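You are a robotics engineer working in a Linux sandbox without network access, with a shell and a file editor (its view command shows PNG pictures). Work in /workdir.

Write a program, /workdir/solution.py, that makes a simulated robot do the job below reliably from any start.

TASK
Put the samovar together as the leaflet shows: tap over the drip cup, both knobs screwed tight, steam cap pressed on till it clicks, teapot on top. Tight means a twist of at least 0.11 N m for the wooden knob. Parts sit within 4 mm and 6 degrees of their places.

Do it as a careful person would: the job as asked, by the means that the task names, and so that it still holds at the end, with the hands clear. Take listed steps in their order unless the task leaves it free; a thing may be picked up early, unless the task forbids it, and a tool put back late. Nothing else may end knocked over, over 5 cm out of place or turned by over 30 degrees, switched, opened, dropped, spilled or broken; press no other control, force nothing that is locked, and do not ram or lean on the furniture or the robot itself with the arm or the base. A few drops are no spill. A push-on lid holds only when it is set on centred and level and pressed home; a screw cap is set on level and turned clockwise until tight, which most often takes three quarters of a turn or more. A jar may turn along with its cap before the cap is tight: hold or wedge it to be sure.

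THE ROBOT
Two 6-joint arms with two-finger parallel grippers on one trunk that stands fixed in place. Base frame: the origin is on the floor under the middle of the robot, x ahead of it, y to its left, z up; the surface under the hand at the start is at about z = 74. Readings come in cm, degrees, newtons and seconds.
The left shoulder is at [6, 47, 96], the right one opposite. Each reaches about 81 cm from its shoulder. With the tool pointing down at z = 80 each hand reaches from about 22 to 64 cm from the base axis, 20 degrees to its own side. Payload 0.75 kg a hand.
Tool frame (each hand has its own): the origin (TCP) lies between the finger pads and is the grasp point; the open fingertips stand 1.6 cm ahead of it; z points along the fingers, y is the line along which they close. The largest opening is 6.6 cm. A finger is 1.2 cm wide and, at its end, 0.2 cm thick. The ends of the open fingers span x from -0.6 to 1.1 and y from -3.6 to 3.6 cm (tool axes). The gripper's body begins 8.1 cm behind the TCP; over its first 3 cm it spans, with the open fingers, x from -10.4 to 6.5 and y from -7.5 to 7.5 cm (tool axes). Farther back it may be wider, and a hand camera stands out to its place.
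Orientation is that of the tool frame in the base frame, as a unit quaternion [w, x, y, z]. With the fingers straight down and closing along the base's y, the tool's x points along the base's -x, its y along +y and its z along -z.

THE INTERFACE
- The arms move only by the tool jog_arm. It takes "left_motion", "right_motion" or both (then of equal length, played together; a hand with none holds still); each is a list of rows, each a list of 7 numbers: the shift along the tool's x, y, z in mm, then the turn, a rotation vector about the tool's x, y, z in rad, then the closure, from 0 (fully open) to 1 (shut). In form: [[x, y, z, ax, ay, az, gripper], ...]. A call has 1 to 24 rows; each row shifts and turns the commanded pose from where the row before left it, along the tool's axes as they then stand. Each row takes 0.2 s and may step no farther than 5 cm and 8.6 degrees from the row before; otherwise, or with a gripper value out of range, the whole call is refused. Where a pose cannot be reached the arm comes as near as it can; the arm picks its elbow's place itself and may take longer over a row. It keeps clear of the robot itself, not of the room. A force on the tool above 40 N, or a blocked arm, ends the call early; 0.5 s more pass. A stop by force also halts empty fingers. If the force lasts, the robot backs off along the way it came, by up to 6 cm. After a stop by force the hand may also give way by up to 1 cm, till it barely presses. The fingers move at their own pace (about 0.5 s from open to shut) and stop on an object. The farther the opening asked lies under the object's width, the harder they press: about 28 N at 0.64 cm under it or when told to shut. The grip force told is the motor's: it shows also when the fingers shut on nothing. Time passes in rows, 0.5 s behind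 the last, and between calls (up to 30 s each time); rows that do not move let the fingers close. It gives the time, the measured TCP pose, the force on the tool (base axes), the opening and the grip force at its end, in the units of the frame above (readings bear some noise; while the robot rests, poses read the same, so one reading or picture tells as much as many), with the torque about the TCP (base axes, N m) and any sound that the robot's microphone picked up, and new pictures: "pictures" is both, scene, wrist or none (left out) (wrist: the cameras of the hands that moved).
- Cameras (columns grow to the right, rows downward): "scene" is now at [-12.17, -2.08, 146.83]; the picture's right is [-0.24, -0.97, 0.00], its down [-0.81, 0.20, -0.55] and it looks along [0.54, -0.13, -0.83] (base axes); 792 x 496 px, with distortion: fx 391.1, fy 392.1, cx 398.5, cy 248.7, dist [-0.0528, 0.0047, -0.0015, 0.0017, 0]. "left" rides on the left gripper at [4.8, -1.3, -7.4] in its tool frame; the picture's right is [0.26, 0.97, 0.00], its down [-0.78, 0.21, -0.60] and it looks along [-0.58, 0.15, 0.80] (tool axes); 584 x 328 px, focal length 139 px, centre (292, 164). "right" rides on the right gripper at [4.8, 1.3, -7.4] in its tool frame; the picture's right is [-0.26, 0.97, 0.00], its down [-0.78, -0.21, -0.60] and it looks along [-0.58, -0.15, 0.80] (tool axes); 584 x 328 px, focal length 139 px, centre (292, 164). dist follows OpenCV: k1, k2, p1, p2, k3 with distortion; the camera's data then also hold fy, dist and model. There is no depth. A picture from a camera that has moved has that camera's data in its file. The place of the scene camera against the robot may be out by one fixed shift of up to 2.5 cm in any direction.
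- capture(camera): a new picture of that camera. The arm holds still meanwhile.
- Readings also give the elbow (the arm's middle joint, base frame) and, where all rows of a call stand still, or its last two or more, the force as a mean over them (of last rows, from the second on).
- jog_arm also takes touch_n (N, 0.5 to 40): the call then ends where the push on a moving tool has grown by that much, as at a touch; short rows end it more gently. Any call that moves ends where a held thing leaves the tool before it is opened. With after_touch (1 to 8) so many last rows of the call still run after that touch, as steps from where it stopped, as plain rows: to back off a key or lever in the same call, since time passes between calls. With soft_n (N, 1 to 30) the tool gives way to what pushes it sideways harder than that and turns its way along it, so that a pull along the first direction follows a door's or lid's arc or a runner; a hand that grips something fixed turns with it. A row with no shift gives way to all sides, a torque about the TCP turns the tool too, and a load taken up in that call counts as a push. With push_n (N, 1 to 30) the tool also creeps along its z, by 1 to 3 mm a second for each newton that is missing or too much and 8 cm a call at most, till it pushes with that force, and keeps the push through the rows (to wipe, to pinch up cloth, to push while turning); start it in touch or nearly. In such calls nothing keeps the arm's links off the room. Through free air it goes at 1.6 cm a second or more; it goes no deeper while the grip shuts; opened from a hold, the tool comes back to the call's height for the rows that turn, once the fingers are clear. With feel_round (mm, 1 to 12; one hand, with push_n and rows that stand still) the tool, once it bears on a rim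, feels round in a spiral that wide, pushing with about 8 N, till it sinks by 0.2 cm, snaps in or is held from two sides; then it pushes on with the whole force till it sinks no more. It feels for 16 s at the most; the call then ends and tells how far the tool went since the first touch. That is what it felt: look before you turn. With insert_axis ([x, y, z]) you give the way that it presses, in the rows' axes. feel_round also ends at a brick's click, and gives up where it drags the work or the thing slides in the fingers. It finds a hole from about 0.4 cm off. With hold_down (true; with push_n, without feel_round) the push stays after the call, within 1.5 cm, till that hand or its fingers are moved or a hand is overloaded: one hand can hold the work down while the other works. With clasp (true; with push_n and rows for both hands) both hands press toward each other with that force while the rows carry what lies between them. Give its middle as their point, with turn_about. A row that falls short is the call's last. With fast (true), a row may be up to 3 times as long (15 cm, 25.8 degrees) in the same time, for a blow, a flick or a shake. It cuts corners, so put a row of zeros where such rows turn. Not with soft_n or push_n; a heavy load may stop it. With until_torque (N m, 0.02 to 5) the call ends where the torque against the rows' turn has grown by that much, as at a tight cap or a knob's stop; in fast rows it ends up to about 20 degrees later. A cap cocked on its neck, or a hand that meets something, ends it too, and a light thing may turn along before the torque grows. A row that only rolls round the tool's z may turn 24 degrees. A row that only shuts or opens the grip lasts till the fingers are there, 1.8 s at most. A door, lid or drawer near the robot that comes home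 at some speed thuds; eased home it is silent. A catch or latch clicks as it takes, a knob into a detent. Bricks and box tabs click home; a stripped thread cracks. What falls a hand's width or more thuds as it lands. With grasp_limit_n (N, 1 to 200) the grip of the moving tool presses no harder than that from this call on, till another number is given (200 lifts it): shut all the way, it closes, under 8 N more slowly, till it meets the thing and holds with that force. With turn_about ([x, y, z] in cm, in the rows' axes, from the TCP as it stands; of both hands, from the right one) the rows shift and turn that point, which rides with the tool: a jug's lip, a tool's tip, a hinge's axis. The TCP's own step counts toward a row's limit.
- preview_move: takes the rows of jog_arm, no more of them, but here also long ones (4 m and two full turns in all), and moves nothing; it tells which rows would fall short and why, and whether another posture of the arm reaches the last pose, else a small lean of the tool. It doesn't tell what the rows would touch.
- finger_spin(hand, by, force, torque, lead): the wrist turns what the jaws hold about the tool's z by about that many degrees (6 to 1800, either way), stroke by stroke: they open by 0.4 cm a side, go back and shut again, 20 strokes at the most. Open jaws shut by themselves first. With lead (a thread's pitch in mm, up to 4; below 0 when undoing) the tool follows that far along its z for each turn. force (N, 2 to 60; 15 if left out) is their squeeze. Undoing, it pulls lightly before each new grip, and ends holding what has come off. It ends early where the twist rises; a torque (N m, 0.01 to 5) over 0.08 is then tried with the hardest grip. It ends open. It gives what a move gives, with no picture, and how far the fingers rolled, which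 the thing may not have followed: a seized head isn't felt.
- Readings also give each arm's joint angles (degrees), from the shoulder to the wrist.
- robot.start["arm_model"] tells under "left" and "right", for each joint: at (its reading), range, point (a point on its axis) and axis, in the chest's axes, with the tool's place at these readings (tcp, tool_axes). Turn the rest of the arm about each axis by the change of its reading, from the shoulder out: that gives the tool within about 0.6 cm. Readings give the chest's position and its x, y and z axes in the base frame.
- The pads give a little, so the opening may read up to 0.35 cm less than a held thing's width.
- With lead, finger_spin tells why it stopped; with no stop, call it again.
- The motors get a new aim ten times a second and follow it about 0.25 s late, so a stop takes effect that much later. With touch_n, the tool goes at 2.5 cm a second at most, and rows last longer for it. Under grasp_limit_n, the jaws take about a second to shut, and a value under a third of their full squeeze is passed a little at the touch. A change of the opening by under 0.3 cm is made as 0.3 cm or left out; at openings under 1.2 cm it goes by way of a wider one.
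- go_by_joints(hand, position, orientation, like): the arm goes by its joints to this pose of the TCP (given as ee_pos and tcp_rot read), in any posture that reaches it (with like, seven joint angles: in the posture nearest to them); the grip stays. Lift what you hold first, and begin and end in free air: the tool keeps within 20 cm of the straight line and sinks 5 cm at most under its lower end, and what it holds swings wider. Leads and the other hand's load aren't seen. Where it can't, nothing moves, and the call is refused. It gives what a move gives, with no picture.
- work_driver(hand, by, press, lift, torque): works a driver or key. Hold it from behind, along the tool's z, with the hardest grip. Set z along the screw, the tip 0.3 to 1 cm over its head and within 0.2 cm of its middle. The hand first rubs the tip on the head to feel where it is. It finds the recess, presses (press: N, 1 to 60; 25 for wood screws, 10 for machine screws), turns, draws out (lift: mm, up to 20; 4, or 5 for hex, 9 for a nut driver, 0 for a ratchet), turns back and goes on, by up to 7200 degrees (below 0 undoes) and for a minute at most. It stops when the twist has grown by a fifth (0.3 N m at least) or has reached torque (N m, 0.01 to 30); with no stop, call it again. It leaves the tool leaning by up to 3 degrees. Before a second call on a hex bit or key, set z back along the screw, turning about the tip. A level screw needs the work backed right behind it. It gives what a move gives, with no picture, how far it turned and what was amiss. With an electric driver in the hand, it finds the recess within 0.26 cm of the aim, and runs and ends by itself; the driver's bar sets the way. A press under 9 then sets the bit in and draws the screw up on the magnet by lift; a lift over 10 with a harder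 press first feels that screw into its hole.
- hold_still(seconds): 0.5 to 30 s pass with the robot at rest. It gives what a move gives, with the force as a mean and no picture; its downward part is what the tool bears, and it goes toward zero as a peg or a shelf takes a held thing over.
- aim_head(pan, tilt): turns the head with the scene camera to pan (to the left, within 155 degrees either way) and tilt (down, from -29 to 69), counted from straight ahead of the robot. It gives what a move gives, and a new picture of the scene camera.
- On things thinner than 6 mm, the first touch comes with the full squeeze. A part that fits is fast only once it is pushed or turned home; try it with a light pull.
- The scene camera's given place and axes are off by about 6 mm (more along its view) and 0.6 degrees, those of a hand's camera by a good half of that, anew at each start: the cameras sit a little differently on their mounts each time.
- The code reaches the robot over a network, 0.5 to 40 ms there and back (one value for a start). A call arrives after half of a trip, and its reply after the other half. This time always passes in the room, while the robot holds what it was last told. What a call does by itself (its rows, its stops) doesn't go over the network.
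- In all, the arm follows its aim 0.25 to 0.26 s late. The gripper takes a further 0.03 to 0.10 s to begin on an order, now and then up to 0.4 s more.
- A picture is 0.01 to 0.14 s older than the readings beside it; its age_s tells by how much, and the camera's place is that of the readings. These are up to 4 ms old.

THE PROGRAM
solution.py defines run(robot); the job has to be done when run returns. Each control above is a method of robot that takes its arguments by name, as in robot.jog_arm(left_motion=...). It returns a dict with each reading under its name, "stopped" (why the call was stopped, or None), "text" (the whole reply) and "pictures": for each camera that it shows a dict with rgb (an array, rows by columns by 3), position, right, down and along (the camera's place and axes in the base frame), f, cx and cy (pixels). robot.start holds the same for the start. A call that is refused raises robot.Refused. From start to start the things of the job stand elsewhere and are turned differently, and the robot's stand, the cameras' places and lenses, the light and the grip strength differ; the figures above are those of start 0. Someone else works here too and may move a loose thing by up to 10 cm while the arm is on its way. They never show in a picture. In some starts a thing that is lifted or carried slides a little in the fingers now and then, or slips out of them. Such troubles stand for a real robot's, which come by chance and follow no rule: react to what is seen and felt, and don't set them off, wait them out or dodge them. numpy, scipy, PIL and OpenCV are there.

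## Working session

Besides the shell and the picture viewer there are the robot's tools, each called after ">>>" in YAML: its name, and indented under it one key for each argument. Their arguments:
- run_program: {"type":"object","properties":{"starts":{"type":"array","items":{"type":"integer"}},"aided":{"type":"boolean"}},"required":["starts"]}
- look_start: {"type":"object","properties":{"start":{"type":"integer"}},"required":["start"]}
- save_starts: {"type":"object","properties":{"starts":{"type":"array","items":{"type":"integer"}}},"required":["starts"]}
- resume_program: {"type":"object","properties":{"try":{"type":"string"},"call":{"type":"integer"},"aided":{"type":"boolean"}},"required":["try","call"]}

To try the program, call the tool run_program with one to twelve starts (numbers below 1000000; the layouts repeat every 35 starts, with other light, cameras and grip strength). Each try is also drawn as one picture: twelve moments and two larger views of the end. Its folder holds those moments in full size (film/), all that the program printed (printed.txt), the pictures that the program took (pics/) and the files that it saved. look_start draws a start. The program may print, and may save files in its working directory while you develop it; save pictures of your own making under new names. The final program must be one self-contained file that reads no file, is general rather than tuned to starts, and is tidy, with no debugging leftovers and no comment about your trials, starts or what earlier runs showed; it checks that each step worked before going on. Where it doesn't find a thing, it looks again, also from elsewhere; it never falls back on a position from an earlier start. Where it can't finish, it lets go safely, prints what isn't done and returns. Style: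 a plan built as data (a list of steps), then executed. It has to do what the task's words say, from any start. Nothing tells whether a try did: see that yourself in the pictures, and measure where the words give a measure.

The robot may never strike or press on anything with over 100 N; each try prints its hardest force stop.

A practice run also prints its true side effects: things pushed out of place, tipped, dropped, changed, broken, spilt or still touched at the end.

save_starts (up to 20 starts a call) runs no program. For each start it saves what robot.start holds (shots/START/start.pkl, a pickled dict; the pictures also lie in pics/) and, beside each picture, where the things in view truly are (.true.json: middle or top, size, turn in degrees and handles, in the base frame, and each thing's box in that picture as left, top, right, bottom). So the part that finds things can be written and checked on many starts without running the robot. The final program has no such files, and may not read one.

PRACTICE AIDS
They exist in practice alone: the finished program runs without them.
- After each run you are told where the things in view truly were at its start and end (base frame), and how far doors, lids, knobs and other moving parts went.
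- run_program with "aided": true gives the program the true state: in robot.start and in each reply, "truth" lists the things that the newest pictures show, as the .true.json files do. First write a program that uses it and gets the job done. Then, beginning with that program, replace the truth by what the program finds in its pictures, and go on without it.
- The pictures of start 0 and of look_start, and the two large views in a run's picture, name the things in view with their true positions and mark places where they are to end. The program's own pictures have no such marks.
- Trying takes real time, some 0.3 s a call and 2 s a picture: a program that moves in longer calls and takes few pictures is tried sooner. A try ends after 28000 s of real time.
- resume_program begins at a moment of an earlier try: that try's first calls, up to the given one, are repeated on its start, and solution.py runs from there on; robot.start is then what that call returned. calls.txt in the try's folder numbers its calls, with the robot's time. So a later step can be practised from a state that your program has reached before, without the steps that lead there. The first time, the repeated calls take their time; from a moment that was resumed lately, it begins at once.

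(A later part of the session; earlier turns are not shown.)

```bash
cd /workdir/dev; cat src/85_planner.py; cat g.sh; cat ck2.sh; ls /workdir; ls -d /workdir/*/043* | head -20
```

```text
# ---------------------------------------------------------------- planner
# A hold is a hand with one of a part's grips. Costs tell how awkward a hold is; inf where it can't be had.

Leg = namedtuple('Leg', 'cost hand grips grip goal final')
NO_LEG = Leg(np.inf, *[None] * 5)
RELAY_COST = 4.
RELAY_WEIGHTS = {'urn': 3, 'tap key': 2, 'ring lid': 1.5}
HANDOVER_WEIGHTS = {'urn': 5, 'first knob': .8, 'second knob': .8}
STUD_REACH, EASY_REACH = 54., 61.
MOST_MOVED = 12.  # cm that a missing part may be from where it was last seen
PLACES = np.random.default_rng(0).uniform((22, -56, -180), (60, 56, 180), (1800, 3))


def reach_costs(hand, tools, rise, opening, load):
    """For an arm that comes straight down to each tool pose."""
    balls, tilts = hand_balls(opening), np.degrees(np.arccos(np.clip(-tools[..., 2, 2], -1, 1)))
    handy = (abs(tools[..., 2, 1]) < .14) & (tilts < 60)
    handy[handy] = (tools[handy][:, 2, :3] @ balls[:, :3].T - balls[:, 3]).min(1, initial=0) + tools[handy][:, 2, 3] > TABLE + .05
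    joints = solve(hand, np.array([tools[handy], raised(tools[handy], rise)]))
    slack = leeway(joints).min(0)
    costs = np.full(tilts.shape, np.inf)
    costs[handy] = (np.where(slack > 3, 2.5 * np.exp(-slack / 7), np.inf) + .5 * (tilts[handy] / 40) ** 2
                    + .2 * (joints[0, :, 3] / 45) ** 2)
    if load > HEAVY:
        excess = torques(hand, joints[0], load)[:, 1] - MOST_TORQUE
        costs[handy] += np.where(excess < 0, 3 * np.exp(excess / .4), np.inf)
    return costs


def room_costs(hand, tools, rise, opening, things):
    """For the open hand that comes straight down to each tool pose among things."""
    joints = solve(hand, np.array([raised(tools, height) for height in np.linspace(0, rise, 3)]))
    points, radii = arm_balls(hand, joints, hand_balls(opening))
    gaps = clearance(points, radii, things, False, 2.5).min(0)
    return np.where((gaps > .1) & (clearance(points[0], radii, []) > .05), 3 * np.exp(-gaps / .6), np.inf)


def swing_costs(hand, tools, others):
    """A slanted hand that rolls far between two poses tilts its load on the way, and a heavy one swings in the fingers."""
    roll = solve(hand, tools)[..., 3::2].sum(-1) - solve(hand, others)[..., 3::2].sum(-1)
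    tilts = np.degrees(np.arccos(np.clip(-tools[..., 2, 2], -1, 1)))
    return np.where(tilts * (1 - np.cos(np.radians(roll) / 2)) > 13, np.inf, 0)


def heavy(name):
    return PARTS[name].grips[0].load > HEAVY


def carrying_costs(name, poses, other):
    """The costs by pose and hold of carrying a part between each pose and the other one."""
    if not heavy(name):
        return np.zeros((len(poses), 1))
    return np.hstack([swing_costs(hand, poses[:, None] @ grips.tools, other @ grips.tools)
                      for hand, grips in itertools.product(HANDS, PARTS[name].grips)])


def holds(name):
    return [(hand, grips, tool) for hand in HANDS for grips in PARTS[name].grips for tool in grips.tools]


def holding_costs(name, poses, things=None, rise=0., most_load=np.inf):
    """The costs by the part's pose, its turn and the hold. Without things, only the reach counts."""
    turned, tables = poses[:, None] @ turn(Z, PARTS[name].turns), []
    for hand, grips in itertools.product(HANDS, PARTS[name].grips):
        tools, height = turned[:, :, None] @ grips.tools, max(rise, grips.rise)
        costs = reach_costs(hand, tools, height, grips.opening, min(grips.load, most_load))
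        if things is not None and np.isfinite(costs).any():
            costs[np.isfinite(costs)] += room_costs(hand, tools[np.isfinite(costs)], height, grips.opening, things)
        tables.append(costs + grips.drawback)
    return np.concatenate(tables, -1)


def seating_costs(name, seat, things):
    costs = holding_costs(name, seat[None], things, STEPS[name].depth + 2.5)[0]
    if STEPS[name].finish == 'screw':
        costs[:, [tool[2, 2] > -.999 for _, _, tool in holds(name)]] = np.inf
    return costs


def cheapest_route(stops, ends):
    """The cost, the first hold and the rows of the cheapest way on from row 0.

    For each place, stops holds the costs by hold, and ends the cost of going from there straight to the seat.
    """
    worth = ends
    for _ in range(3):
        arrivals = stops + RELAY_COST + worth[:, None]
        departures = stops + arrivals[1:].min(0)
        worth = np.minimum(ends, departures.min(1))
    rows = [0]
    while worth[rows[-1]] < ends[rows[-1]]:
        rows.append(1 + arrivals[1:, departures[rows[-1]].argmin()].argmin())
    return worth[0], departures[0].argmin(), rows


def make_leg(name, cost, hold, picks, puts, goal, final):
    """The leg with this hold, turned as suits best at its two ends."""
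    hand, grips, tool = holds(name)[hold]
    first, last = (PARTS[name].turns[costs[:, hold].argmin()] for costs in (picks, puts))
    return Leg(cost, hand, grips, turn(Z, first) @ tool, goal @ turn(Z, last - first), final)


def slid(start, end, shares):
    step = between(start, end) * [1, 1, 0, 0, 0, 1]
    return np.array([nudge(start, step * share) for share in shares])


def gaps_to(name, poses, things, enough=4.):
    """How near a part would come to things in each of these poses."""
    balls = shape_balls(PARTS[name].shape)
    return clearance(apply(poses, balls[:, :3]), balls[:, 3], things, False, enough)


def stacked(name, site):
    """Where a part ends if the foot stands at site."""
    step = STEPS[name]
    return site if step.onto is None else stacked(step.onto, site) @ shift(step.seat)


class Planner(Surveyor):
    """Chooses where the samovar is built, and how each part gets there."""

    def __init__(self, robot):
        super().__init__(robot)
        self.site, self.done, self.failed = None, [], []

    def loose(self):
        return [name for name in STEPS if name not in self.done]

    def seat(self, name):
        """Where a part is to end, reckoned from what is in place under it."""
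        step = STEPS[name]
        if step.onto is None:
            return self.site
        return (self.belief.pose(step.onto) if step.onto in self.done else self.seat(step.onto)) @ shift(step.seat)

    def foot_astray(self):
        """Whether the foot, set up but not yet under the urn, has left its site."""
        if 'foot' not in self.done or 'urn' in self.belief.riders('foot'):
            return False
        moved = between(self.site, self.belief.pose('foot'))
        return 'foot' not in self.known or norm(moved[:2]) > 2 or abs(moved[5]) > np.radians(10)

    def standing_costs(self, name, poses):
        """A part's base has to be on the table, and the rest of it had better be over it."""
        points = shape_balls(PARTS[name].shape)[:, :3]
        base, whole = (apply(poses, some[cv2.convexHull(np.float32(some[:, :2]), returnPoints=False)[:, 0]])
                       for some in (points[points[:, 1] > -6.5], points))
        firm, ahead = self.table_margins(base) > 1, whole[..., 0].min(-1) - PLATFORM_FRONT
        costs = .4 * np.maximum(-self.table_margins(whole), 0) + np.maximum(2 - ahead, 0)
        return np.where(firm & (ahead > 1), costs, np.inf)

    def sliding_costs(self, name, goals, room):
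        """What it takes to slide a part to each goal and to clear so much room round it."""
        paths = np.array([slid(self.belief.pose(name), goal, np.linspace(.1, 1, 8)) for goal in goals])
        costs = self.standing_costs(name, paths[:, 2:]).max(1)
        costs[norm(goals - self.belief.pose(name), axis=(1, 2)) < .01] = 0
        for other, (shape, pose) in zip(self.known, self.things()):
            if other not in (name, *self.belief.riders(name)):
                swept = gaps_to(name, paths, [(shape, pose)]).min(1) < 1.5
                covered = norm(goals[:, :2, 3] - pose[:2, 3], axis=1) < room + shape.radius
                weight = RELAY_WEIGHTS.get(other, 1) if other in self.loose() else 20
                costs += RELAY_COST * weight * (swept | covered & (other not in ('ash pan', 'grate', 'urn', 'leaflet'))) * (shape is not KNOB)
        return costs

    def building_cost(self, site, picks):
        """What it takes to bring all parts onto a foot at this site."""
        cost, things = 0, self.things(STEPS) + [(FOOT, site)]
        for name in self.loose()[1:]:
            puts = seating_costs(name, stacked(name, site), things).min(0)
            own_side = np.repeat(np.isfinite(picks[name]).reshape(2, -1).any(1), len(puts) // 2)
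            relay = RELAY_COST * (RELAY_WEIGHTS.get(name, 1) + ~own_side * HANDOVER_WEIGHTS.get(name, .2)) + min(picks[name].min(), 5)
            cost += (np.minimum(picks[name], relay) + puts).min()
            things = things + [(PARTS[name].shape, stacked(name, site))]
            if np.isinf(cost):
                break
        return cost

    def pair_knobs(self, site):
        """Give each knob the stud on its side."""
        knobs = [step.part for step in PLAN if step.finish == 'screw' and step.part in self.loose()]
        sides = np.array([(self.belief.pose(name)[1, 3], stacked(name, site)[1, 3]) for name in knobs])
        if len(knobs) == 2 and np.diff(sides, axis=0).prod() < 0:
            self.belief.swap(*knobs)

    def choose_site(self):
        """Choose the place for the foot at which all can be done with the least ado. False: it stands there."""
        start = self.belief.pose('foot')
        grid = np.array(list(itertools.product(np.arange(27, 52.), np.arange(-24, 25., 2), range(-165, 166, 15))))
        sites = np.vstack([start[None], placed_at(grid + [0, 0, heading(start[:3, 0])], UPRIGHT)])
        shoulders = np.array([SHOULDERS[hand][:2] for hand in HANDS])
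        reaches = norm(apply(sites, np.c_[STUDS + [SOCKET], [0] * 3])[..., None, :2] - shoulders, axis=-1).min(-1)
        effort = np.r_[0, 5 + norm(grid[:, :2] - start[:2, 3], axis=1) / 10 + abs(grid[:, 2]) / 9]
        effort += np.exp((reaches - STUD_REACH - [0, 0, 4]) / .7).sum(1)
        guess = self.standing_costs('foot', sites)
        for name in self.loose()[1:]:
            shoulder = shoulders[norm(shoulders - self.belief.pose(name)[:2, 3], axis=1).argmin()]
            excess = norm(sites[:, :2, 3] - shoulder, axis=1) - EASY_REACH + 4 * (name == 'urn')
            guess += np.clip(excess / 2, 0, RELAY_COST) * RELAY_WEIGHTS.get(name, 1)
        best = np.union1d(np.argsort(effort + guess)[:400], 0)
        guess[best] -= self.standing_costs('foot', sites[best]).clip(0, 99)
        effort[best] += self.sliding_costs('foot', sites[best], 13)
        self.pair_knobs(start)
        picks = {name: holding_costs(name, self.lifting_place(name)[None], self.things(STEPS))[0].min(0) for name in STEPS}
        costs = {}
        for k in [0, *best[np.argsort((effort + guess)[best])][:60]]:
            if len(costs) < 14 or np.isinf(min(costs.values())):
                costs[k] = effort[k] + self.building_cost(sites[k], picks)
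        if np.isinf(min(costs.values())):
            raise Trouble('no place on the table is fit to build on')
        self.site = sites[min(costs, key=costs.get)]
        self.pair_knobs(self.site)
        return min(costs, key=costs.get) > 0

    def lifting_place(self, name):
        """Where a part is best lifted from: where it stands or, for a heavy one that is too far out, a place nearby."""
        start = self.belief.pose(name)
        if not heavy(name):
            return start
        steps = np.array([(0, 0, 0)] + list(itertools.product(range(-12, 1, 2), range(-8, 9, 2), [0])))
        goals = np.array([shift(step) @ start for step in steps])
        costs = holding_costs(name, goals).min((1, 2))
        costs[1:] += 2 + norm(steps[1:], axis=1) / 10 + self.sliding_costs(name, goals[1:], -np.inf)
        return goals[costs.argmin()]

    def spots(self, name):
        """Free places on the table for a part, upright or no farther from that than it is now, and what speaks against each."""
        pose = self.belief.pose(name)
        poses = placed_at(PLACES, UPRIGHT)
        for k, rest in enumerate(rest for rest in PARTS[name].rests + PARTS[name].falls if 0 < lean(rest) < lean(pose) + 10):
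            poses[k::3] = placed_at(PLACES[k::3], rest)
        margins = self.table_margins(apply(poses, shape_balls(PARTS[name].shape)[:, :3]))
        gaps = gaps_to(name, poses, self.things([name]), 8)
        costs = 2 * np.exp(-gaps / 3) + 3 * np.exp(-margins / 7) + norm(poses[:, :3, 3] - pose[:3, 3], axis=1) / 150
        if self.missing():
            costs += MOST_MOVED - gaps_to(name, poses, [(PARTS[lost].shape, self.belief.pose(lost)) for lost in self.missing()], MOST_MOVED)
        free = np.flatnonzero(np.minimum(gaps, margins) > 2)[:400]
        return poses[free], costs[free]

    def retry_costs(self, name):
        """By a part's turn and the hold: what speaks against taking it from about a tool pose that has failed before."""
        tools = self.belief.pose(name) @ turn(Z, PARTS[name].turns)[:, None] @ np.array([tool for _, _, tool in holds(name)])
        return sum(2 * np.exp(-norm((tools - tool) * [1, 1, 1, .3], axis=(-1, -2)) ** 2) for tool in self.failed)

    def next_leg(self, name, without=(), keep_clear=()):
        """The first leg of the cheapest way to a part's seat.

        The last leg is planned for the time when the part's turn comes, and starts outside keep_clear.
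        """
        earlier = list(itertools.takewhile(lambda other: other != name, self.loose()))
        built = [(PARTS[other].shape, self.seat(other)) for other in earlier]
        now, then = self.things([name, *without]), self.things([name, *without, *earlier]) + built
        puts = seating_costs(name, self.seat(name), self.things(self.loose()) + built if earlier else now)

        def last_legs(poses, costs):
            gaps = gaps_to(name, poses, built + list(keep_clear))[:, None]
            crowding = np.where(gaps > 1.2, 3 * np.exp((1.2 - gaps) / .7), np.inf)
            return costs.min(1) + carrying_costs(name, poses, self.seat(name)) + puts.min(0) + crowding

        start = self.belief.pose(name)[None]
        picks = holding_costs(name, start, then) + self.retry_costs(name)
        direct = last_legs(start, picks).min()
        last = make_leg(name, direct, last_legs(start, picks).argmin(), picks[0], puts, self.seat(name), True)
        if direct < RELAY_COST + puts.min() + 2 or np.isinf(puts.min()):
            return last if np.isfinite(direct) else NO_LEG
        spots, drawbacks = self.spots(name)
        spots, drawbacks = np.vstack([start, spots]), np.r_[0, drawbacks]
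        stops = holding_costs(name, spots) + drawbacks[:, None, None] / 2
        ends, unsure, rows = last_legs(spots, stops).min(1), set(range(len(spots))), [0]
        swings = carrying_costs(name, spots, start)
        while unsure & set(rows):
            for row in unsure & set(rows):
                extra = drawbacks[row] / 2 if row else self.retry_costs(name)
                stops[row] = holding_costs(name, spots[row, None], now)[0] + extra
                ends[row] = last_legs(spots[row, None], holding_costs(name, spots[row, None], then) + extra).min()
                unsure.remove(row)
            cost, hold, rows = cheapest_route(stops.min(1) + swings, ends)
        if len(rows) > 1:
            return make_leg(name, cost, hold, stops[0], stops[rows[1]], spots[rows[1]], False)
        return last if np.isfinite(direct) else NO_LEG

    def slide_leg(self, name, goal, without=()):
        """The leg that slides a part as far toward a goal as one grip allows."""
        start, around = self.belief.pose(name), self.things([name, *without])
        for share in (1, .7, .5, .3):
            path = slid(start, goal, np.linspace(0, share, 5))
            worst = holding_costs(name, path, around, most_load=HEAVY).max(0) + self.retry_costs(name)
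            if worst.min() < 6:
                break
        return make_leg(name, worst.min(), worst.min(0).argmin(), worst, worst, path[-1], share == 1)

    def leg_aside(self, name, leg):
        """The leg to a free place on the table for a part that is in the hand, away from the end of the leg that has failed."""
        spots, costs = self.spots(name)
        tools = spots @ leg.grip
        costs += RELAY_COST * (norm(spots[:, :2, 3] - leg.goal[:2, 3], axis=1) < 8)
        costs += reach_costs(leg.hand, tools, leg.grips.rise, leg.grips.opening, leg.grips.load)
        if heavy(name):
            costs += swing_costs(leg.hand, tools, self.arms[leg.hand].tool)
        near = np.isfinite(costs)
        if near.any():
            costs[near] += room_costs(leg.hand, tools[near], leg.grips.rise, leg.grips.opening, self.things([name]))
        if np.isinf(costs.min(initial=np.inf)):
            raise Trouble(f'no room to put the {name} down')
        return leg._replace(goal=spots[costs.argmin()], final=False)

    def blocker(self, name, plan):
        """A loose part that has to go before plan(without) finds a leg for this one, if there is any."""
        here = self.belief.pose(name)[:3, 3]
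        others = sorted(set(self.loose()) - {name, 'foot'},
                        key=lambda other: norm(self.belief.pose(other)[:3, 3] - here) - PARTS[other].shape.radius)
        for count, other in enumerate(others[:4], 1):
            if np.isfinite(plan(others[:count]).cost):
                return other
        return None
#!/bin/bash
# g.sh RUN a b [spot regex] [exclude regex]: compact log between calls a and b
f=$(ls -d /workdir/runs/$1*|head -1)/say.txt
awk -v a=$2 -v b=$3 -v sp="${4:-NOPE}" -v ex="${5:-inch|dip |pins|locate|  find|twin|TURN|sprang|  drag |opened|  width|SOUND|  press}" '{n=substr($1,2)+0} n>=a&&n<=b{ if ($2=="spot") {if ($0~sp) print} else if ($0!~ex) print}' $f | sed 's/\[ */[/g; s/  */ /g; s/ \]/]/g; s/true-fit/tf/; s/belief-err/be/; s/TRUE z \[[^]]*\]/T/' | cut -c1-${W:-175}
#!/bin/bash
# ck2.sh RUNDIR:N:LAST ...: last.py with several checkpoints, chosen by the joint readings at the resumed start
python3 - "$@" <<'P'
import sys,base64,zlib
out="import base64,zlib\nCKS=[\n"
for a in sys.argv[1:]:
    r,n,l=a.split(':')
    out+=f"({n},{l!r},'{base64.b64encode(zlib.compress(open(f'/workdir/runs/{r}/ck{n}.pkl','rb').read())).decode()}'),\n"
out+='''])
_run3=run
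def run(robot):
    global CK,LAST
    c=[(sum(abs(pickle.loads(b)[0]['belief']['joints'][h]-read_joints(robot.start,h)).sum() for h in HANDS),n,l,b) for n,l,s in CKS for b in [zlib.decompress(base64.b64decode(s))]]
    d,n,LAST,CK=min(c);LOG.extend([None]*n);say('resumed',n,LAST,d);_run3(robot)
'''
open('/workdir/dev/last.py','w').write(out.replace('])\n_run3',']\n_run3'))
P
dev
k0.py
pics
runs
shots
solution.py
start0
tab.py
v.png
/workdir/runs/043_start223
/workdir/runs/043_start224
/workdir/runs/043_start225
/workdir/runs/043_start226
/workdir/runs/043_start227
/workdir/runs/043_start228
/workdir/runs/043_start229
/workdir/runs/043_start230
/workdir/runs/043_start231
/workdir/runs/043_start232
/workdir/runs/043_start233
/workdir/runs/043_start234
```

```bash
cd /workdir/dev; cp -r src src_ctx15a; cat tr.py; W=190 ./g.sh 043_start226 273 340 "tap key"
```

```text
# tr.py RUN a b hand name...: true poses call by call
exec(open('lib.py').read())
L,V=load(sys.argv[1]);h=sys.argv[4]
for i in range(int(sys.argv[2]),int(sys.argv[3])+1):
    r=L[i-1][2];T=[t for t in r.get('truth',[]) if any(n in t['name'] for n in sys.argv[5:])]
    print(i,r[h+'_ee_pos'],r[h+'_contact_force'],r[h+'_width'],*[(t['centre'],t['tilt'],int(t['yaw'])) for t in T],r.get('heard') or '')
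[273] turn urn True 0.3
[273] turn teapot True 0.0
[273] placed urn [0.15 0.12 0.06 0.09 -0.19 -0.14] T c [32.7, 3.8, 88.3] tilt 0 yaw -91.0 be [0.42 0.17 0.]
[273] yaw doubt urn 0.847843171964303
[273] misfit urn [-0.13 0.15 0.05 0.19 0.1 -0.14] T c [32.7, 3.8, 88.3] tilt 0 yaw -91.0 be [0.42 0.17 0.]
[273] aside 0.12036336115800952
[273] STEP tap key t 457.7
[273] LEG tap key left cost 4.1 True [32. 19. 74.] -> [25. 4. 83.] yaw 89 lean 0 tilt 30
[279] spot tap key ok d20 sh0.81 n70/71 sur0.6 [-0.02 -0.01 0.] [-0.1 -0.5 -0.9] tf [-0.35 -0.11 -0.06] yaw 1 tilt 0
[281] spot tap key ok d17 sh0.86 n70/70 sur0.5 [0. -0.01 0.01] [0.1 -0.4 -1.] tf [-0.36 -0.1 -0.07] yaw 1 tilt 0
[282] pick tap key left miss [0.1 0.08 -0.12 -0. -0. -0.] [-33.5 21.1 125.92 -58.28 32.59 -67.4] T c [31.8, 18.4, 77.1] tilt 0 yaw 83.0 be [0.34 0.11 0.07]
[286] STOPPED jog_arm stopped in row 5 (left hand): the held thing left the tool; the commanded pose is now the measured one
[286] TROUBLE the left arm was stopped: stopped in row 5 (left hand): the held thing left the tool; the commanded pose is now the measured one
[289] STEP tap key t 485.3
[293] turn urn True 0.3
[293] turn ring lid True 0.8
[293] turn teapot True 0.4
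[293] spot tap key ok d88 sh0.83 n97/97 sur0.0 [-0.01 -0.02 0.01] [0.1 0.1 -0.7] tf [-0.34 -0.16 -0.06] yaw 1 tilt 0
[293] LEG tap key left cost 4.3 True [32. 18. 74.] -> [25. 4. 83.] yaw 89 lean 0 tilt 40
[298] turn urn True 0.4
[298] spot tap key ok d20 sh0.76 n68/68 sur0.8 [-0.1 -0.01 -0.01] [-0.1 -0.4 -0.1] tf [-0.24 -0.14 -0.04] yaw 1 tilt 0
[300] spot tap key ok d17 sh0.68 n68/67 sur0.1 [-0.01 -0.01 -0.02] [0. -0.2 1.1] tf [-0.26 -0.13 -0.04] yaw -0 tilt 0
[301] pick tap key left miss [0. 0.02 -0.14 0. -0. -0.] [-29.14 23.64 128.5 -78.04 38.28 -45.05] T c [31.8, 18.0, 77.1] tilt 0 yaw 84.0 be [0.26 0.14 0.06]
[306] in hand [-0.18 -0.01 0.05 0.06 -0.2 0.05] T c [31.7, 18.1, 80.3] tilt 0 yaw 84.0 be [0.29 0.14 -0.01]
[306] safe way True
[308] turn urn False -0.0
[310] turn urn False -0.0
[311] settled [0.1 -0.12 2.86 -0.32 -0.24 0.09] T c [24.4, 3.7, 89.5] tilt 1 yaw 90.0 be [0.27 0.22 -0.06]
[314] poke [0. 0.] False [0.04 -0.18 2.42 -0.05 -0.29 -0.14] T c [24.3, 3.7, 89.0] tilt 1 yaw 90.0 be [0.31 0.17 -0.]
[314] sunk -0.07
[316] turn urn False -0.0
[321] settled [0.07 -0.09 2.79 -0.78 -0.56 -0.07] T c [24.3, 3.8, 89.4] tilt 1 yaw 90.0 be [0.33 0.19 -0.02]
[327] poke [0. 0.] True [0.05 0.15 1.78 0.35 -0.26 -0.12] T c [24.3, 4.0, 88.4] tilt 1 yaw 89.0 be [0.31 0.22 -0.03]
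[327] sunk 0.57
[333] down [-0.1 0.11 0.18 0.6 0.26 -0.35]
[337] turn urn False -0.2
[337] spot tap key BAD d19 sh0.41 n61/59 sur0.7 [-0.13 -0.28 0.01] [0. 0.2 -0.5] tf [-0.19 0.02 0.1] yaw 1 tilt 0
[337] placed tap key [-0.03 0.01 0.01 0.05 0.03 0.07] T c [24.2, 3.9, 86.7] tilt 0 yaw 89.0 be [0.32 0.26 -0.11]
[337] yaw doubt tap key 1.7955132023710623
[337] misfit tap key [-0.01 -0.03 0.01 -0.08 -0.05 -179.] T c [24.2, 3.9, 86.7] tilt 0 yaw 89.0 be [0.32 0.26 -0.11]
[337] aside 0.019916234903453636
[337] STEP ring lid t 548.1
[337] LEG ring lid right cost 1.4 True [51. -12. 74.] -> [37. 4. 92.] yaw -91 lean 0 tilt 20
```

```bash
cd /workdir/dev; grep -n "tap key" /workdir/runs/043_start226/say.txt | awk -F: '{print $2}' | awk '{n=substr($1,2)+0} n>=337' | sed 's/\[ */[/g; s/  */ /g; s/ \]/]/g; s/true-fit/tf/; s/belief-err/be/' | cut -c1-200 | head -70
```

```text
[337] spot tap key BAD d19 sh0.41 n61/59 sur0.7 [-0.13 -0.28 0.01] [0. 0.2 -0.5] tf [-0.19 0.02 0.1] yaw 1 tilt 0
[337] placed tap key [-0.03 0.01 0.01 0.05 0.03 0.07] TRUE z [83.6, 89.9] c [24.2, 3.9, 86.7] tilt 0 yaw 89.0 be [0.32 0.26 -0.11]
[337] yaw doubt tap key 1.7955132023710623
[337] misfit tap key [-0.01 -0.03 0.01 -0.08 -0.05 -179.] TRUE z [83.6, 89.9] c [24.2, 3.9, 86.7] tilt 0 yaw 89.0 be [0.32 0.26 -0.11]
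[377] spot tap key BAD d21 sh0.41 n39/40 sur0.2 [-0.1 0. 0.05] [-0. 0. 0.1] tf [-0.18 -0.23 0.03] yaw 0 tilt 0
[383] spot tap key BAD d26 sh0.32 n32/31 sur0.4 [0.14 0.06 -0.04] [-0. 0. 0.1] tf [-0.42 -0.29 0.11] yaw 0 tilt 0
[383] yaw doubt tap key 1.7652002134068032
[383] misfit tap key [-0.01 -0.01 0. -0.04 -0.01 -179.] TRUE z [83.6, 89.9] c [24.2, 3.9, 86.7] tilt 0 yaw 89.0 be [0.27 0.22 -0.07]
[400] spot tap key ok d28 sh0.56 n60/58 sur0.8 [-0.14 -0.06 0.09] [0.2 -0.1 1.] tf [-0.13 -0.13 -0.02] yaw -1 tilt 0
[402] spot tap key ok d26 sh0.64 n47/46 sur0.1 [-0.02 -0.03 0.03] [-0.1 0. 0.4] tf [-0.2 -0.08 0.02] yaw -0 tilt 0
[417] spot tap key ok d26 sh0.65 n47/47 sur0.1 [-0.02 -0.01 0.01] [-0. 0. 0.5] tf [-0.18 -0.08 0.04] yaw -0 tilt 0
[435] spot tap key ok d26 sh0.64 n48/47 sur0.1 [-0.01 -0.01 0.02] [-0.1 0.1 0.6] tf [-0.18 -0.07 0.03] yaw -1 tilt 0
[537] yaw doubt tap key 1.2720658945989398
[537] misfit tap key [0. -0.07 0.01 -0.02 -0.22 178.98] TRUE z [83.6, 89.9] c [24.4, 4.4, 86.7] tilt 0 yaw 87.0 be [0.03 0.02 -0.04]
[559] spot tap key BAD d74 sh0.20 n68/68 sur0.5 [0.04 -0.07 0.05] [0.1 0.4 0.3] tf [-0.15 -0.26 -0.01] yaw 1 tilt 0
[576] yaw doubt tap key 1.2540527096921874
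[576] misfit tap key [0. -0.06 0.01 -0.01 0.21 -179.03] TRUE z [83.6, 89.9] c [24.3, 4.0, 86.7] tilt 0 yaw 89.0 be [0.08 0.21 -0.06]
[576] yaw doubt tap key 1.2436414913670457
[576] misfit tap key [0. -0.05 0. -0.01 0.2 -179.02] TRUE z [83.6, 89.9] c [24.3, 4.0, 86.7] tilt 0 yaw 89.0 be [0.09 0.2 -0.06]
[593] spot tap key BAD d27 sh0.34 n69/68 sur0.9 [-0.04 0.09 0.02] [-0.2 -0.1 -1.8] tf [-0.08 -0.07 0.05] yaw 2 tilt 0
[595] spot tap key BAD d26 sh0.39 n69/69 sur0.7 [-0.08 0.04 0.04] [-0.1 0.1 -1.2] tf [-0.06 0.02 0.02] yaw 1 tilt 0
[607] spot tap key BAD d25 sh0.39 n69/69 sur0.5 [-0.06 0.04 0.05] [-0.1 0. -0.6] tf [-0.07 0.06 0.] yaw 0 tilt 0
[708] spot tap key ok d28 sh0.66 n39/38 sur0.1 [0. 0.35 0.01] [-0. 0. -1.3] tf [-0.21 -0.01 0.05] yaw 0 tilt 0
[708] yaw doubt tap key 1.211889536978784
[708] misfit tap key [-0. -0.05 0. 0.01 0.19 -178.99] TRUE z [83.6, 89.9] c [24.2, 4.3, 86.7] tilt 0 yaw 88.0 be [0.22 -0. -0.06]
[713] spot tap key BAD d27 sh0.33 n67/67 sur0.4 [0.01 -0.11 0.] [-0.2 0.1 0.9] tf [-0.22 0.1 0.06] yaw -0 tilt 0
[715] spot tap key BAD d25 sh0.30 n68/68 sur0.1 [0.01 -0.05 0.01] [-0.1 -0. 0.1] tf [-0.19 0.05 0.06] yaw 0 tilt 0
[727] spot tap key BAD d26 sh0.38 n38/36 sur0.0 [-0. -0.26 -0.] [-0. -0.1 1.1] tf [-0.19 0.19 0.06] yaw -0 tilt 0
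[729] spot tap key BAD d74 sh0.19 n68/68 sur2.2 [-0.12 -0.2 -0.06] [0.2 -0.3 0.8] tf [-0.08 -0.24 0.13] yaw 2 tilt 0
[734] spot tap key ok d31 sh0.81 n36/33 sur3.4 [-0.14 -0.28 0.12] [0.5 0. 1.2] tf [-0.07 -0.13 -0.05] yaw 1 tilt 0
[736] spot tap key ok d28 sh0.94 n22/25 sur0.9 [-0.05 -0.09 0.05] [0.2 -0. 0.6] tf [-0.11 -0.1 -0.01] yaw 1 tilt 0
[748] spot tap key ok d30 sh0.46 n30/30 sur0.3 [-0.06 -0.01 0.08] [-0. 0.1 -0.2] tf [-0.04 0.23 -0.07] yaw -32 tilt 0
[748] yaw doubt tap key 1.1531893776913746
[748] misfit tap key [0.08 -0.06 0.01 -0.43 0.31 -178.5] TRUE z [83.6, 89.9] c [24.3, 3.9, 86.7] tilt 0 yaw 59.0 be [0.09 -0.24 0.]
[748] yaw doubt tap key 1.1512885264656738
[748] misfit tap key [0.08 -0.06 0.01 -0.4 0.31 -178.54] TRUE z [83.6, 89.9] c [24.3, 3.9, 86.7] tilt 0 yaw 59.0 be [0.09 -0.24 -0.]
[768] spot tap key BAD d25 sh0.11 n42/42 sur0.0 [0. 0.01 -0.] [-0. 0. -0.] tf [-0.12 0.29 0.03] yaw -32 tilt 0
[770] spot tap key BAD d24 sh0.14 n36/35 sur0.2 [-0.01 -0.04 0.01] [0.1 -0.1 -0.] tf [-0.11 0.34 0.03] yaw -32 tilt 0
[786] spot tap key BAD d26 sh0.10 n63/63 sur0.2 [-0.02 0.04 0.02] [-0.1 -0. -0.] tf [-0.1 0.25 0.01] yaw -32 tilt 0
[814] spot tap key BAD d26 sh0.14 n63/63 sur0.1 [-0.03 0.01 0.02] [0. -0. -0.] tf [-0.12 0.02 0.06] yaw -31 tilt 0
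[814] yaw doubt tap key 1.1472807795602573
[814] misfit tap key [0.11 -0.06 0.01 -0.6 0.33 -178.28] TRUE z [83.6, 89.9] c [24.3, 3.8, 86.7] tilt 0 yaw 59.0 be [0.14 -0.04 -0.07]
[905] spot tap key BAD d74 sh0.19 n68/68 sur0.1 [-0.03 -0.01 -0.02] [0. -0.1 -0.1] tf [-0.09 0.12 0.09] yaw -31 tilt 0
[938] spot tap key BAD d74 sh0.19 n68/68 sur0.1 [-0.02 -0.01 -0.01] [0. -0.1 -0.1] tf [-0.09 0.13 0.1] yaw -31 tilt 0
```

```bash
cd /workdir/dev; W=200 ./g.sh 043_start226 705 750 "NOPE" "inch|dip |pins|locate|  find|twin|TURN|sprang|SOUND|  press"; python3 tr.py 043_start226 733 749 right key urn ring | cut -c1-260
```

```text
[706] opened [-0.03 0.18 -0.1 -0.78 -0.42 -14.01]
[708] turn ring lid True -3.3
[708] turn urn False -2.1
[708] placed second knob [0. 0. -0.6 0.36 0.29 -164.15] T c [37.0, 9.9, 94.6] tilt 0 yaw -121.0 be [0.37 0.13 -0.03]
[708] yaw doubt urn 0.5307770175246811
[708] misfit urn [-0.03 0. 0.01 0.06 -0.35 -1.46] T c [32.6, 3.9, 88.3] tilt 0 yaw -93.0 be [0.32 0.06 -0.03]
[708] aside 0.02634171491877599
[708] yaw doubt tap key 1.211889536978784
[708] misfit tap key [-0. -0.05 0. 0.01 0.19 -178.99] T c [24.2, 4.3, 86.7] tilt 0 yaw 88.0 be [0.22 -0. -0.06]
[708] aside 0.04405456705454081
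[708] yaw doubt ring lid 0.5753799401432423
[708] misfit ring lid [-0.06 -0.05 -0. -0.01 0.29 -4.26] T c [36.3, 3.8, 93.5] tilt 0 yaw -97.0 be [0.34 0.07 -0.04]
[708] aside 0.06958026384157708
[708] SLIDE ring lid left cost 0.9 True [36.65 3.86 91.76] yaw -97 -> [36.65 3.86 91.76] yaw -92 tilt 10
[713] turn ring lid True -0.3
[713] turn urn False -0.0
[713] turn teapot True 0.3
[715] turn ring lid True -0.2
[715] turn urn False 0.0
[715] turn teapot True -0.2
[717] pick ring lid left miss [0.07 -0.02 -0. -0. -0. 0.] [-52.72 29.74 68.73 -5.81 73.57 30.37] T c [36.3, 3.8, 93.5] tilt 0 yaw -97.0 be [0.26 0.02 -0.04]
[719] width 5.8
[721] drag [0.27 -0.15 -0.01 -0.34 -0.22 -0.35] 5.8 [1.5, -2.3, 0.5]
[722] drag [0.27 -0.14 -0.01 -0.45 -0.3 -0.06] 5.8 [3.4, -2.8, 1.4]
[723] drag [0.26 -0.12 -0.02 -0.55 -0.31 0.14] 5.8 [3.6, -3.9, 1.6]
[725] opened [0.05 0.04 0.04 -0.14 0.01 -0.07]
[727] turn ring lid True -0.1
[727] turn urn False -3.2
[727] turn teapot True -0.7
[727] dragged [0.19 -0.12 -0. -0.08 0.05 0.04] T c [36.5, 3.7, 93.5] tilt 0 yaw -92.0 be [0.29 0.02 -0.04]
[727] yaw doubt ring lid 5.863405959880707
[729] turn urn True -1.7
[729] turn ring lid True -0.4
[729] turn teapot True 0.4
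[729] misfit ring lid [0.03 0.13 -0.01 -0.09 0.15 2.58] T c [36.5, 3.7, 93.5] tilt 0 yaw -92.0 be [0.26 0.05 -0.04]
[729] aside 0.11227727935247675
[729] yaw doubt urn 0.402332143430466
[729] misfit urn [-0.02 -0.02 0.01 0.1 -0.3 -3.53] T c [32.6, 3.9, 88.3] tilt 0 yaw -93.0 be [0.29 0.05 -0.03]
[729] aside 0.025359267320866012
[729] SLIDE urn left cost 1.0 True [36.68 3.75 79.36] yaw -95 -> [36.68 3.75 79.36] yaw -91 tilt 0
[734] turn ring lid True 0.9
[734] turn urn True 1.2
[734] turn teapot True 0.5
[736] turn ring lid True -0.4
[736] turn urn True 0.7
[736] turn teapot False -0.1
[738] pick urn left miss [0.01 0.08 -0.1 0. 0. 0.] [-54.57 37.06 50.58 -0.7 92.93 143.86] T c [32.6, 3.9, 88.3] tilt 0 yaw -93.0 be [0.25 0.05 -0.04]
[740] width 4.8
[742] drag [-0.02 0.04 -0.08 0.1 0.25 -0.54] 4.8 [1.0, -2.2, 1.9]
[743] drag [-0.01 0.02 -0.08 0.06 0.23 -0.22] 4.8 [-1.8, 1.7, -1.1]
[744] drag [-0.08 0.09 -0.07 0.19 0.34 0.09] 4.8 [-3.4, 3.3, -3.0]
[746] opened [0.22 0.01 0.11 -0.16 -0.39 -0.25]
[748] turn ring lid False 1.5
[748] turn urn True 0.2
[748] turn teapot True 0.0
[748] dragged [-0.02 0.05 -0.02 0.25 0.43 1.08] T c [32.8, 3.8, 88.3] tilt 0 yaw -91.0 be [0.07 0.05 -0.06]
[748] yaw doubt urn 0.39873092627388607
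[748] misfit urn [-0.07 -0.03 -0.01 -0.33 -0.03 1.08] T c [32.8, 3.8, 88.3] tilt 0 yaw -91.0 be [0.07 0.05 -0.06]
[748] aside 0.06115617868187184
[748] yaw doubt tap key 1.1531893776913746
[748] misfit tap key [0.08 -0.06 0.01 -0.43 0.31 -178.5] T c [24.3, 3.9, 86.7] tilt 0 yaw 59.0 be [0.09 -0.24 0.]
[748] aside 0.09737913740139734
[748] yaw doubt ring lid 0.2820836274887646
[748] misfit ring lid [0.02 0.14 -0.01 0.06 0.09 1.65] T c [36.6, 3.7, 93.5] tilt 0 yaw -88.0 be [0.27 0.04 -0.07]
[748] aside 0.13520747138484723
[748] yaw doubt urn 0.39477309760936147
[748] misfit urn [-0.06 -0.02 -0.01 -0.3 -0.04 1.11] T c [32.8, 3.8, 88.3] tilt 0 yaw -91.0 be [0.09 0.04 -0.05]
[748] aside 0.05163918831075972
[748] yaw doubt tap key 1.1512885264656738
[748] misfit tap key [0.08 -0.06 0.01 -0.4 0.31 -178.54] T c [24.3, 3.9, 86.7] tilt 0 yaw 59.0 be [0.09 -0.24 -0.]
[748] aside 0.09152656595877498
[748] yaw doubt ring lid 0.2784105545988503
[748] misfit ring lid [0.02 0.13 -0.01 0.06 0.08 1.63] T c [36.6, 3.7, 93.5] tilt 0 yaw -88.0 be [0.27 0.03 -0.06]
[748] aside 0.12874924790672537
[748] STEP steam cap t 1126.7
[748] LEG steam cap right cost 4.2 True [39. -11. 74.] -> [31. 4. 93.] yaw -118 lean 0 tilt 40
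733 [26.08, -47.07, 108.78] [1.3, 0.2, 0.6] 3.44 ([32.6, 3.9, 88.3], 0, -93) ([36.5, 3.7, 93.5], 0, -92) ([24.2, 4.3, 86.7], 0, 88) 
734 [26.08, -47.07, 108.78] [1.3, 0.2, 0.6] 3.44 ([32.6, 3.9, 88.3], 0, -93) ([36.5, 3.7, 93.5], 0, -92) ([24.2, 4.3, 86.7], 0, 88) 
735 [26.08, -47.07, 108.78] [1.5, 0.8, 1.1] 3.44 ([32.6, 3.9, 88.3], 0, -93) ([36.5, 3.7, 93.5], 0, -92) ([24.2, 4.3, 86.7], 0, 88) ([30.0, 41.0, 75.1], 0, -90) 
736 [26.08, -47.07, 108.78] [1.5, 0.8, 1.1] 3.44 ([32.6, 3.9, 88.3], 0, -93) ([36.5, 3.7, 93.5], 0, -92) ([24.2, 4.3, 86.7], 0, 88) ([30.0, 41.0, 75.1], 0, -90) 
737 [26.08, -47.07, 108.78] [1.4, 0.3, 0.5] 3.44 ([32.6, 3.9, 88.3], 0, -93) ([36.5, 3.7, 93.5], 0, -92) ([24.2, 4.3, 86.7], 0, 88) ([30.0, 41.0, 75.1], 0, -90) 
738 [26.08, -47.07, 108.78] [0.6, -0.1, 1.1] 3.44 ([32.6, 3.9, 88.3], 0, -93) ([36.5, 3.7, 93.5], 0, -92) ([24.2, 4.3, 86.7], 0, 88) ([30.0, 41.0, 75.1], 0, -90) 
739 [26.08, -47.07, 108.78] [1.4, 0.0, 1.2] 3.44 ([32.6, 3.9, 88.3], 0, -93) ([36.5, 3.7, 93.5], 0, -92) ([24.2, 4.3, 86.7], 0, 88) ([30.0, 41.0, 75.1], 0, -90) 
740 [26.08, -47.07, 108.78] [1.6, 0.0, 0.4] 3.44 ([32.6, 3.9, 88.3], 0, -93) ([36.5, 3.7, 93.5], 0, -92) ([24.2, 4.3, 86.7], 0, 87) ([30.0, 41.0, 75.1], 0, -90) 
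741 [26.08, -47.07, 108.78] [1.1, 0.3, 1.0] 3.44 ([32.8, 3.9, 88.4], 0, -93) ([36.7, 3.7, 93.6], 0, -90) ([24.3, 4.3, 86.8], 0, 57) ([30.0, 41.0, 75.1], 0, -90) 
742 [26.08, -47.07, 108.78] [1.0, 0.9, 1.7] 3.44 ([32.8, 3.8, 88.3], 0, -91) ([36.6, 3.7, 93.5], 0, -88) ([24.3, 4.0, 86.7], 0, 59) ([30.0, 41.0, 75.1], 0, -90) 
743 [26.08, -47.07, 108.78] [1.2, -0.4, 0.7] 3.44 ([32.8, 3.8, 88.3], 0, -91) ([36.7, 3.7, 93.5], 0, -88) ([24.3, 3.9, 86.7], 0, 59) ([30.0, 41.0, 75.1], 0, -90) 
744 [26.08, -47.07, 108.78] [1.3, -0.1, 0.9] 3.44 ([32.8, 3.8, 88.3], 0, -91) ([36.6, 3.7, 93.5], 0, -88) ([24.3, 3.9, 86.7], 0, 59) ([30.0, 41.0, 75.1], 0, -90) 
745 [26.08, -47.07, 108.78] [1.8, 0.5, 0.4] 3.44 ([32.8, 3.8, 88.3], 0, -91) ([36.6, 3.7, 93.5], 0, -88) ([24.3, 3.9, 86.7], 0, 59) ([30.0, 41.0, 75.1], 0, -90) 
746 [26.08, -47.07, 108.78] [1.5, 1.3, 0.3] 3.44 ([32.8, 3.8, 88.3], 0, -91) ([36.6, 3.7, 93.5], 0, -88) ([24.3, 3.9, 86.7], 0, 59) ([30.0, 41.0, 75.1], 0, -90) 
747 [26.08, -47.07, 108.78] [1.3, -0.3, 1.6] 3.44 ([32.8, 3.8, 88.3], 0, -91) ([36.6, 3.7, 93.5], 0, -88) ([24.3, 3.9, 86.7], 0, 59) 
748 [26.08, -47.07, 108.78] [1.3, -0.3, 1.6] 3.44 ([32.8, 3.8, 88.3], 0, -91) ([36.6, 3.7, 93.5], 0, -88) ([24.3, 3.9, 86.7], 0, 59) 
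749 [26.0, -47.11, 108.74] [2.2, -0.3, 1.4] 3.84 ([32.8, 3.8, 88.3], 0, -91) ([36.6, 3.7, 93.5], 0, -88) ([24.3, 3.9, 86.7], 0, 59) 
```

```bash
cd /workdir/dev; W=200 ./g.sh 043_start228 316 354 "tap key";  grep "tap key" /workdir/runs/043_start228/say.txt | awk '{n=substr($1,2)+0} n>=354' | sed 's/\[ */[/g; s/  */ /g; s/ \]/]/g; s/true-fit/tf/; s/belief-err/be/' | cut -c1-200 | head -50
```

```text
[316] turn urn True -0.3
[316] turn teapot True -0.2
[316] turn ring lid True -0.4
[316] misfit urn [0.1 0.09 0.09 0.05 -0.03 -0.49] T c [33.8, 0.0, 88.3] tilt 0 yaw -87.0 be [-0.01 0.02 0.08]
[316] aside 0.13101724145560206
[316] STEP tap key t 550.6
[316] LEG tap key left cost 1.7 True [49. 38. 74.] -> [25. -1. 84.] yaw 93 lean 0 tilt 0
[319] spot tap key ok d21 sh0.66 n78/78 sur0.4 [-0.02 0.05 0.05] [0. -0.1 1.1] tf [-0.18 -0.06 -0.1] yaw 180 tilt 0
[321] spot tap key ok d17 sh0.61 n84/84 sur0.3 [-0.03 -0.01 0.07] [-0.1 -0.2 -0.1] tf [-0.15 0. -0.12] yaw -179 tilt 0
[324] pick tap key left miss [-0.04 0.08 -0.1 -0. 0. 0.] [-9.74 30.82 98.91 -3.8 50.94 -77.11] T c [48.5, 38.4, 77.1] tilt 0 yaw 65.0 be [0.17 0.01 0.05]
[329] spot tap key BAD d14 sh0.41 n43/45 sur0.4 [-0.1 0.06 -0.02] [0.5 1.3 0.2] tf [-0.08 -0.05 -0.02] yaw -180 tilt 1
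[329] spot tap key BAD d14 sh0.42 n43/45 sur0.3 [-0.06 0.09 -0.08] [0.6 0.9 0.2] tf [-0.12 -0.07 0.04] yaw -180 tilt 1
[329] in hand [-0.12 -0.02 0.11 0.2 -0.02 -0.] T c [48.1, 38.5, 80.1] tilt 1 yaw 65.0 be [0.18 -0.02 0.04]
[329] safe way True
[332] turn urn True -0.7
[332] spot tap key BAD d14 sh0.42 n44/45 sur0.1 [0.04 0.01 -0.01] [0.2 -0.4 0.] tf [-0.13 -0.1 -0.09] yaw -180 tilt 0
[332] spot tap key BAD d14 sh0.42 n44/45 sur0.1 [0.04 0.01 -0.02] [0.3 -0.4 0.] tf [-0.13 -0.1 -0.09] yaw -180 tilt 0
[334] turn urn False 0.3
[334] spot tap key BAD d14 sh0.39 n40/45 sur2.8 [-0.29 -0.21 0.04] [0.5 2.7 -0.] tf [0.25 0.09 -0.18] yaw -180 tilt 1
[334] spot tap key BAD d14 sh0.46 n41/45 sur2.9 [-0.3 -0.22 0.23] [-2.2 3.4 -0.4] tf [0.25 0.1 -0.37] yaw -179 tilt 1
[337] settled [0.09 -0.12 2.8 -0.74 -0.49 -0.14] T c [25.4, -0.7, 89.4] tilt 1 yaw -87.0 be [0.09 0.09 0.11]
[344] poke [0. 0.] True [0.04 0.12 1.57 0.4 -0.01 -0.19] T c [25.3, -0.5, 88.1] tilt 1 yaw -87.0 be [0.14 0.13 0.18]
[344] sunk 0.78
[349] down [0.02 -0.03 0.3 0.32 -0.04 0.01]
[353] turn urn True 0.1
[353] spot tap key BAD d19 sh0.45 n61/63 sur1.2 [-0.01 -0.23 0.04] [0.5 0.9 0.1] tf [-0.11 0.13 -0.07] yaw -179 tilt 0
[353] turn teapot True -0.5
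[353] placed tap key [0.01 -0. 0.01 0.06 -0.01 0.03] T c [25.3, -0.6, 86.7] tilt 0 yaw -86.0 be [0.13 0.1 0.02]
[353] yaw doubt tap key 1.316707382322481
[353] misfit tap key [0. 0.01 0.01 -0.1 0.02 -179.04] T c [25.3, -0.6, 86.7] tilt 0 yaw -86.0 be [0.13 0.1 0.02]
[353] aside 0.0063182407653098365
[353] STEP ring lid t 603.6
[353] LEG ring lid right cost 1.9 True [53. -24. 74.] -> [38. 0. 92.] yaw -87 lean 0 tilt 20
[396] yaw doubt tap key 1.3150435885794818
[396] misfit tap key [0. 0.01 0.01 -0.04 0. -179.07] TRUE z [83.6, 89.9] c [25.3, -0.6, 86.7] tilt 0 yaw -86.0 be [0.13 0.08 -0.02]
[416] spot tap key ok d27 sh0.57 n46/41 sur0.5 [-0.08 -0.08 0.07] [0.2 -0.2 0.1] tf [-0.06 -0. -0.05] yaw -179 tilt 0
[418] spot tap key ok d25 sh0.68 n35/33 sur0.2 [-0.02 -0.02 0.06] [0.1 -0. 0.1] tf [-0.08 -0.01 -0.05] yaw -179 tilt 0
[429] spot tap key ok d25 sh0.74 n32/31 sur0.2 [-0.02 -0.01 0.07] [-0. 0. 0.1] tf [-0.09 -0.02 -0.06] yaw -179 tilt 0
[526] yaw doubt tap key 1.2196468332312111
[526] misfit tap key [0.05 -0.03 0.01 0.29 -0.25 179.01] TRUE z [83.6, 89.9] c [25.5, -0.8, 86.7] tilt 0 yaw -85.0 be [-0.08 -0.02 -0.]
[532] spot tap key BAD d27 sh0.40 n33/31 sur0.9 [0.14 -0.19 -0.07] [0. -0.1 0.9] tf [-0.06 0.18 0.07] yaw 180 tilt 0
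[534] spot tap key BAD d24 sh0.35 n37/37 sur0.1 [-0. -0.09 0.01] [-0.1 -0.1 0.2] tf [0.07 0.06 -0.] yaw -180 tilt 0
[549] spot tap key BAD d75 sh0.15 n69/68 sur0.6 [0.08 0. 0.06] [-0. 0.4 0.1] tf [-0.08 0.43 -0.06] yaw 173 tilt 0
[549] yaw doubt tap key 1.218955248953616
[549] misfit tap key [0.04 -0.03 0.01 0.23 -0.21 179.] TRUE z [83.6, 89.9] c [25.5, -0.6, 86.7] tilt 0 yaw -91.0 be [-0.02 -0.43 0.02]
[565] spot tap key BAD d29 sh0.28 n51/51 sur0.1 [-0. -0.03 0.02] [0. -0.1 0.1] tf [0.02 0.35 -0.04] yaw 174 tilt 0
[567] spot tap key BAD d27 sh0.32 n43/43 sur0.2 [-0.04 -0.02 0.04] [0.1 -0.1 0.1] tf [0.06 0.29 -0.06] yaw 174 tilt 0
[580] spot tap key BAD d27 sh0.28 n38/39 sur0.1 [-0.03 -0.01 0.03] [0. -0.1 0.1] tf [0.06 0.27 -0.05] yaw 174 tilt 0
[685] spot tap key ok d29 sh0.61 n45/46 sur0.5 [-0.06 0.66 0.01] [-0. 0.1 -4.2] tf [-0.07 -0.08 -0.01] yaw 175 tilt 0
[685] yaw doubt tap key 1.1940906188127314
[685] misfit tap key [0.03 -0.02 0.01 0.2 -0.15 178.85] TRUE z [83.6, 89.9] c [25.3, -0.2, 86.7] tilt 0 yaw -94.0 be [0.08 0.08 0.01]
[706] spot tap key ok d25 sh0.61 n38/40 sur0.4 [0.05 0.04 -0.03] [-0.1 0.1 -0.8] tf [-0.08 -0.1 0.04] yaw 175 tilt 0
[708] spot tap key BAD d23 sh0.42 n57/57 sur0.4 [0.02 -0.06 -0.] [0.1 -0. -0.2] tf [-0.03 -0.03 0.03] yaw 175 tilt 0
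[719] spot tap key BAD d25 sh0.44 n67/67 sur0.7 [0.02 0.07 -0.02] [-0.1 0.1 -1.1] tf [-0. -0.13 0.05] yaw 176 tilt 0
[740] spot tap key BAD d25 sh0.41 n67/67 sur0.9 [-0. 0.12 -0.01] [-0.2 0.1 -1.2] tf [0.02 -0.04 0.04] yaw 175 tilt 0
[740] yaw doubt tap key 1.1752146447759928
[740] misfit tap key [0.03 -0.03 0.01 0.19 -0.2 178.74] TRUE z [83.6, 89.9] c [25.3, -0.2, 86.7] tilt 0 yaw -94.0 be [-0.03 -0.09 -0.04]
[761] spot tap key BAD d30 sh0.33 n66/66 sur0.5 [-0.02 0.1 -0.02] [-0.1 0. 0.4] tf [0.05 -0.02 0.05] yaw 174 tilt 0
[763] spot tap key BAD d29 sh0.41 n66/66 sur0.6 [0.02 0.12 -0.06] [-0.1 0. -0.3] tf [0.02 -0.03 0.1] yaw 174 tilt 0
[772] spot tap key BAD d27 sh0.36 n67/67 sur0.3 [0.03 0.06 -0.06] [-0.1 0. -0.4] tf [0.01 0.03 0.1] yaw 175 tilt 0
[777] spot tap key BAD d30 sh0.41 n66/66 sur0.4 [0.02 0.07 -0.02] [-0.2 -0. 0.3] tf [0.02 0.02 0.06] yaw 174 tilt 0
[818] spot tap key BAD d75 sh0.12 n68/68 sur0.0 [0.01 0.01 0.01] [0. 0.1 -0.] tf [0.06 0.1 0.05] yaw 174 tilt 0
[915] spot tap key BAD d75 sh0.12 n68/68 sur0.0 [-0.01 0.01 -0.01] [-0. -0. -0.] tf [0.09 0.1 0.08] yaw 174 tilt 0
```

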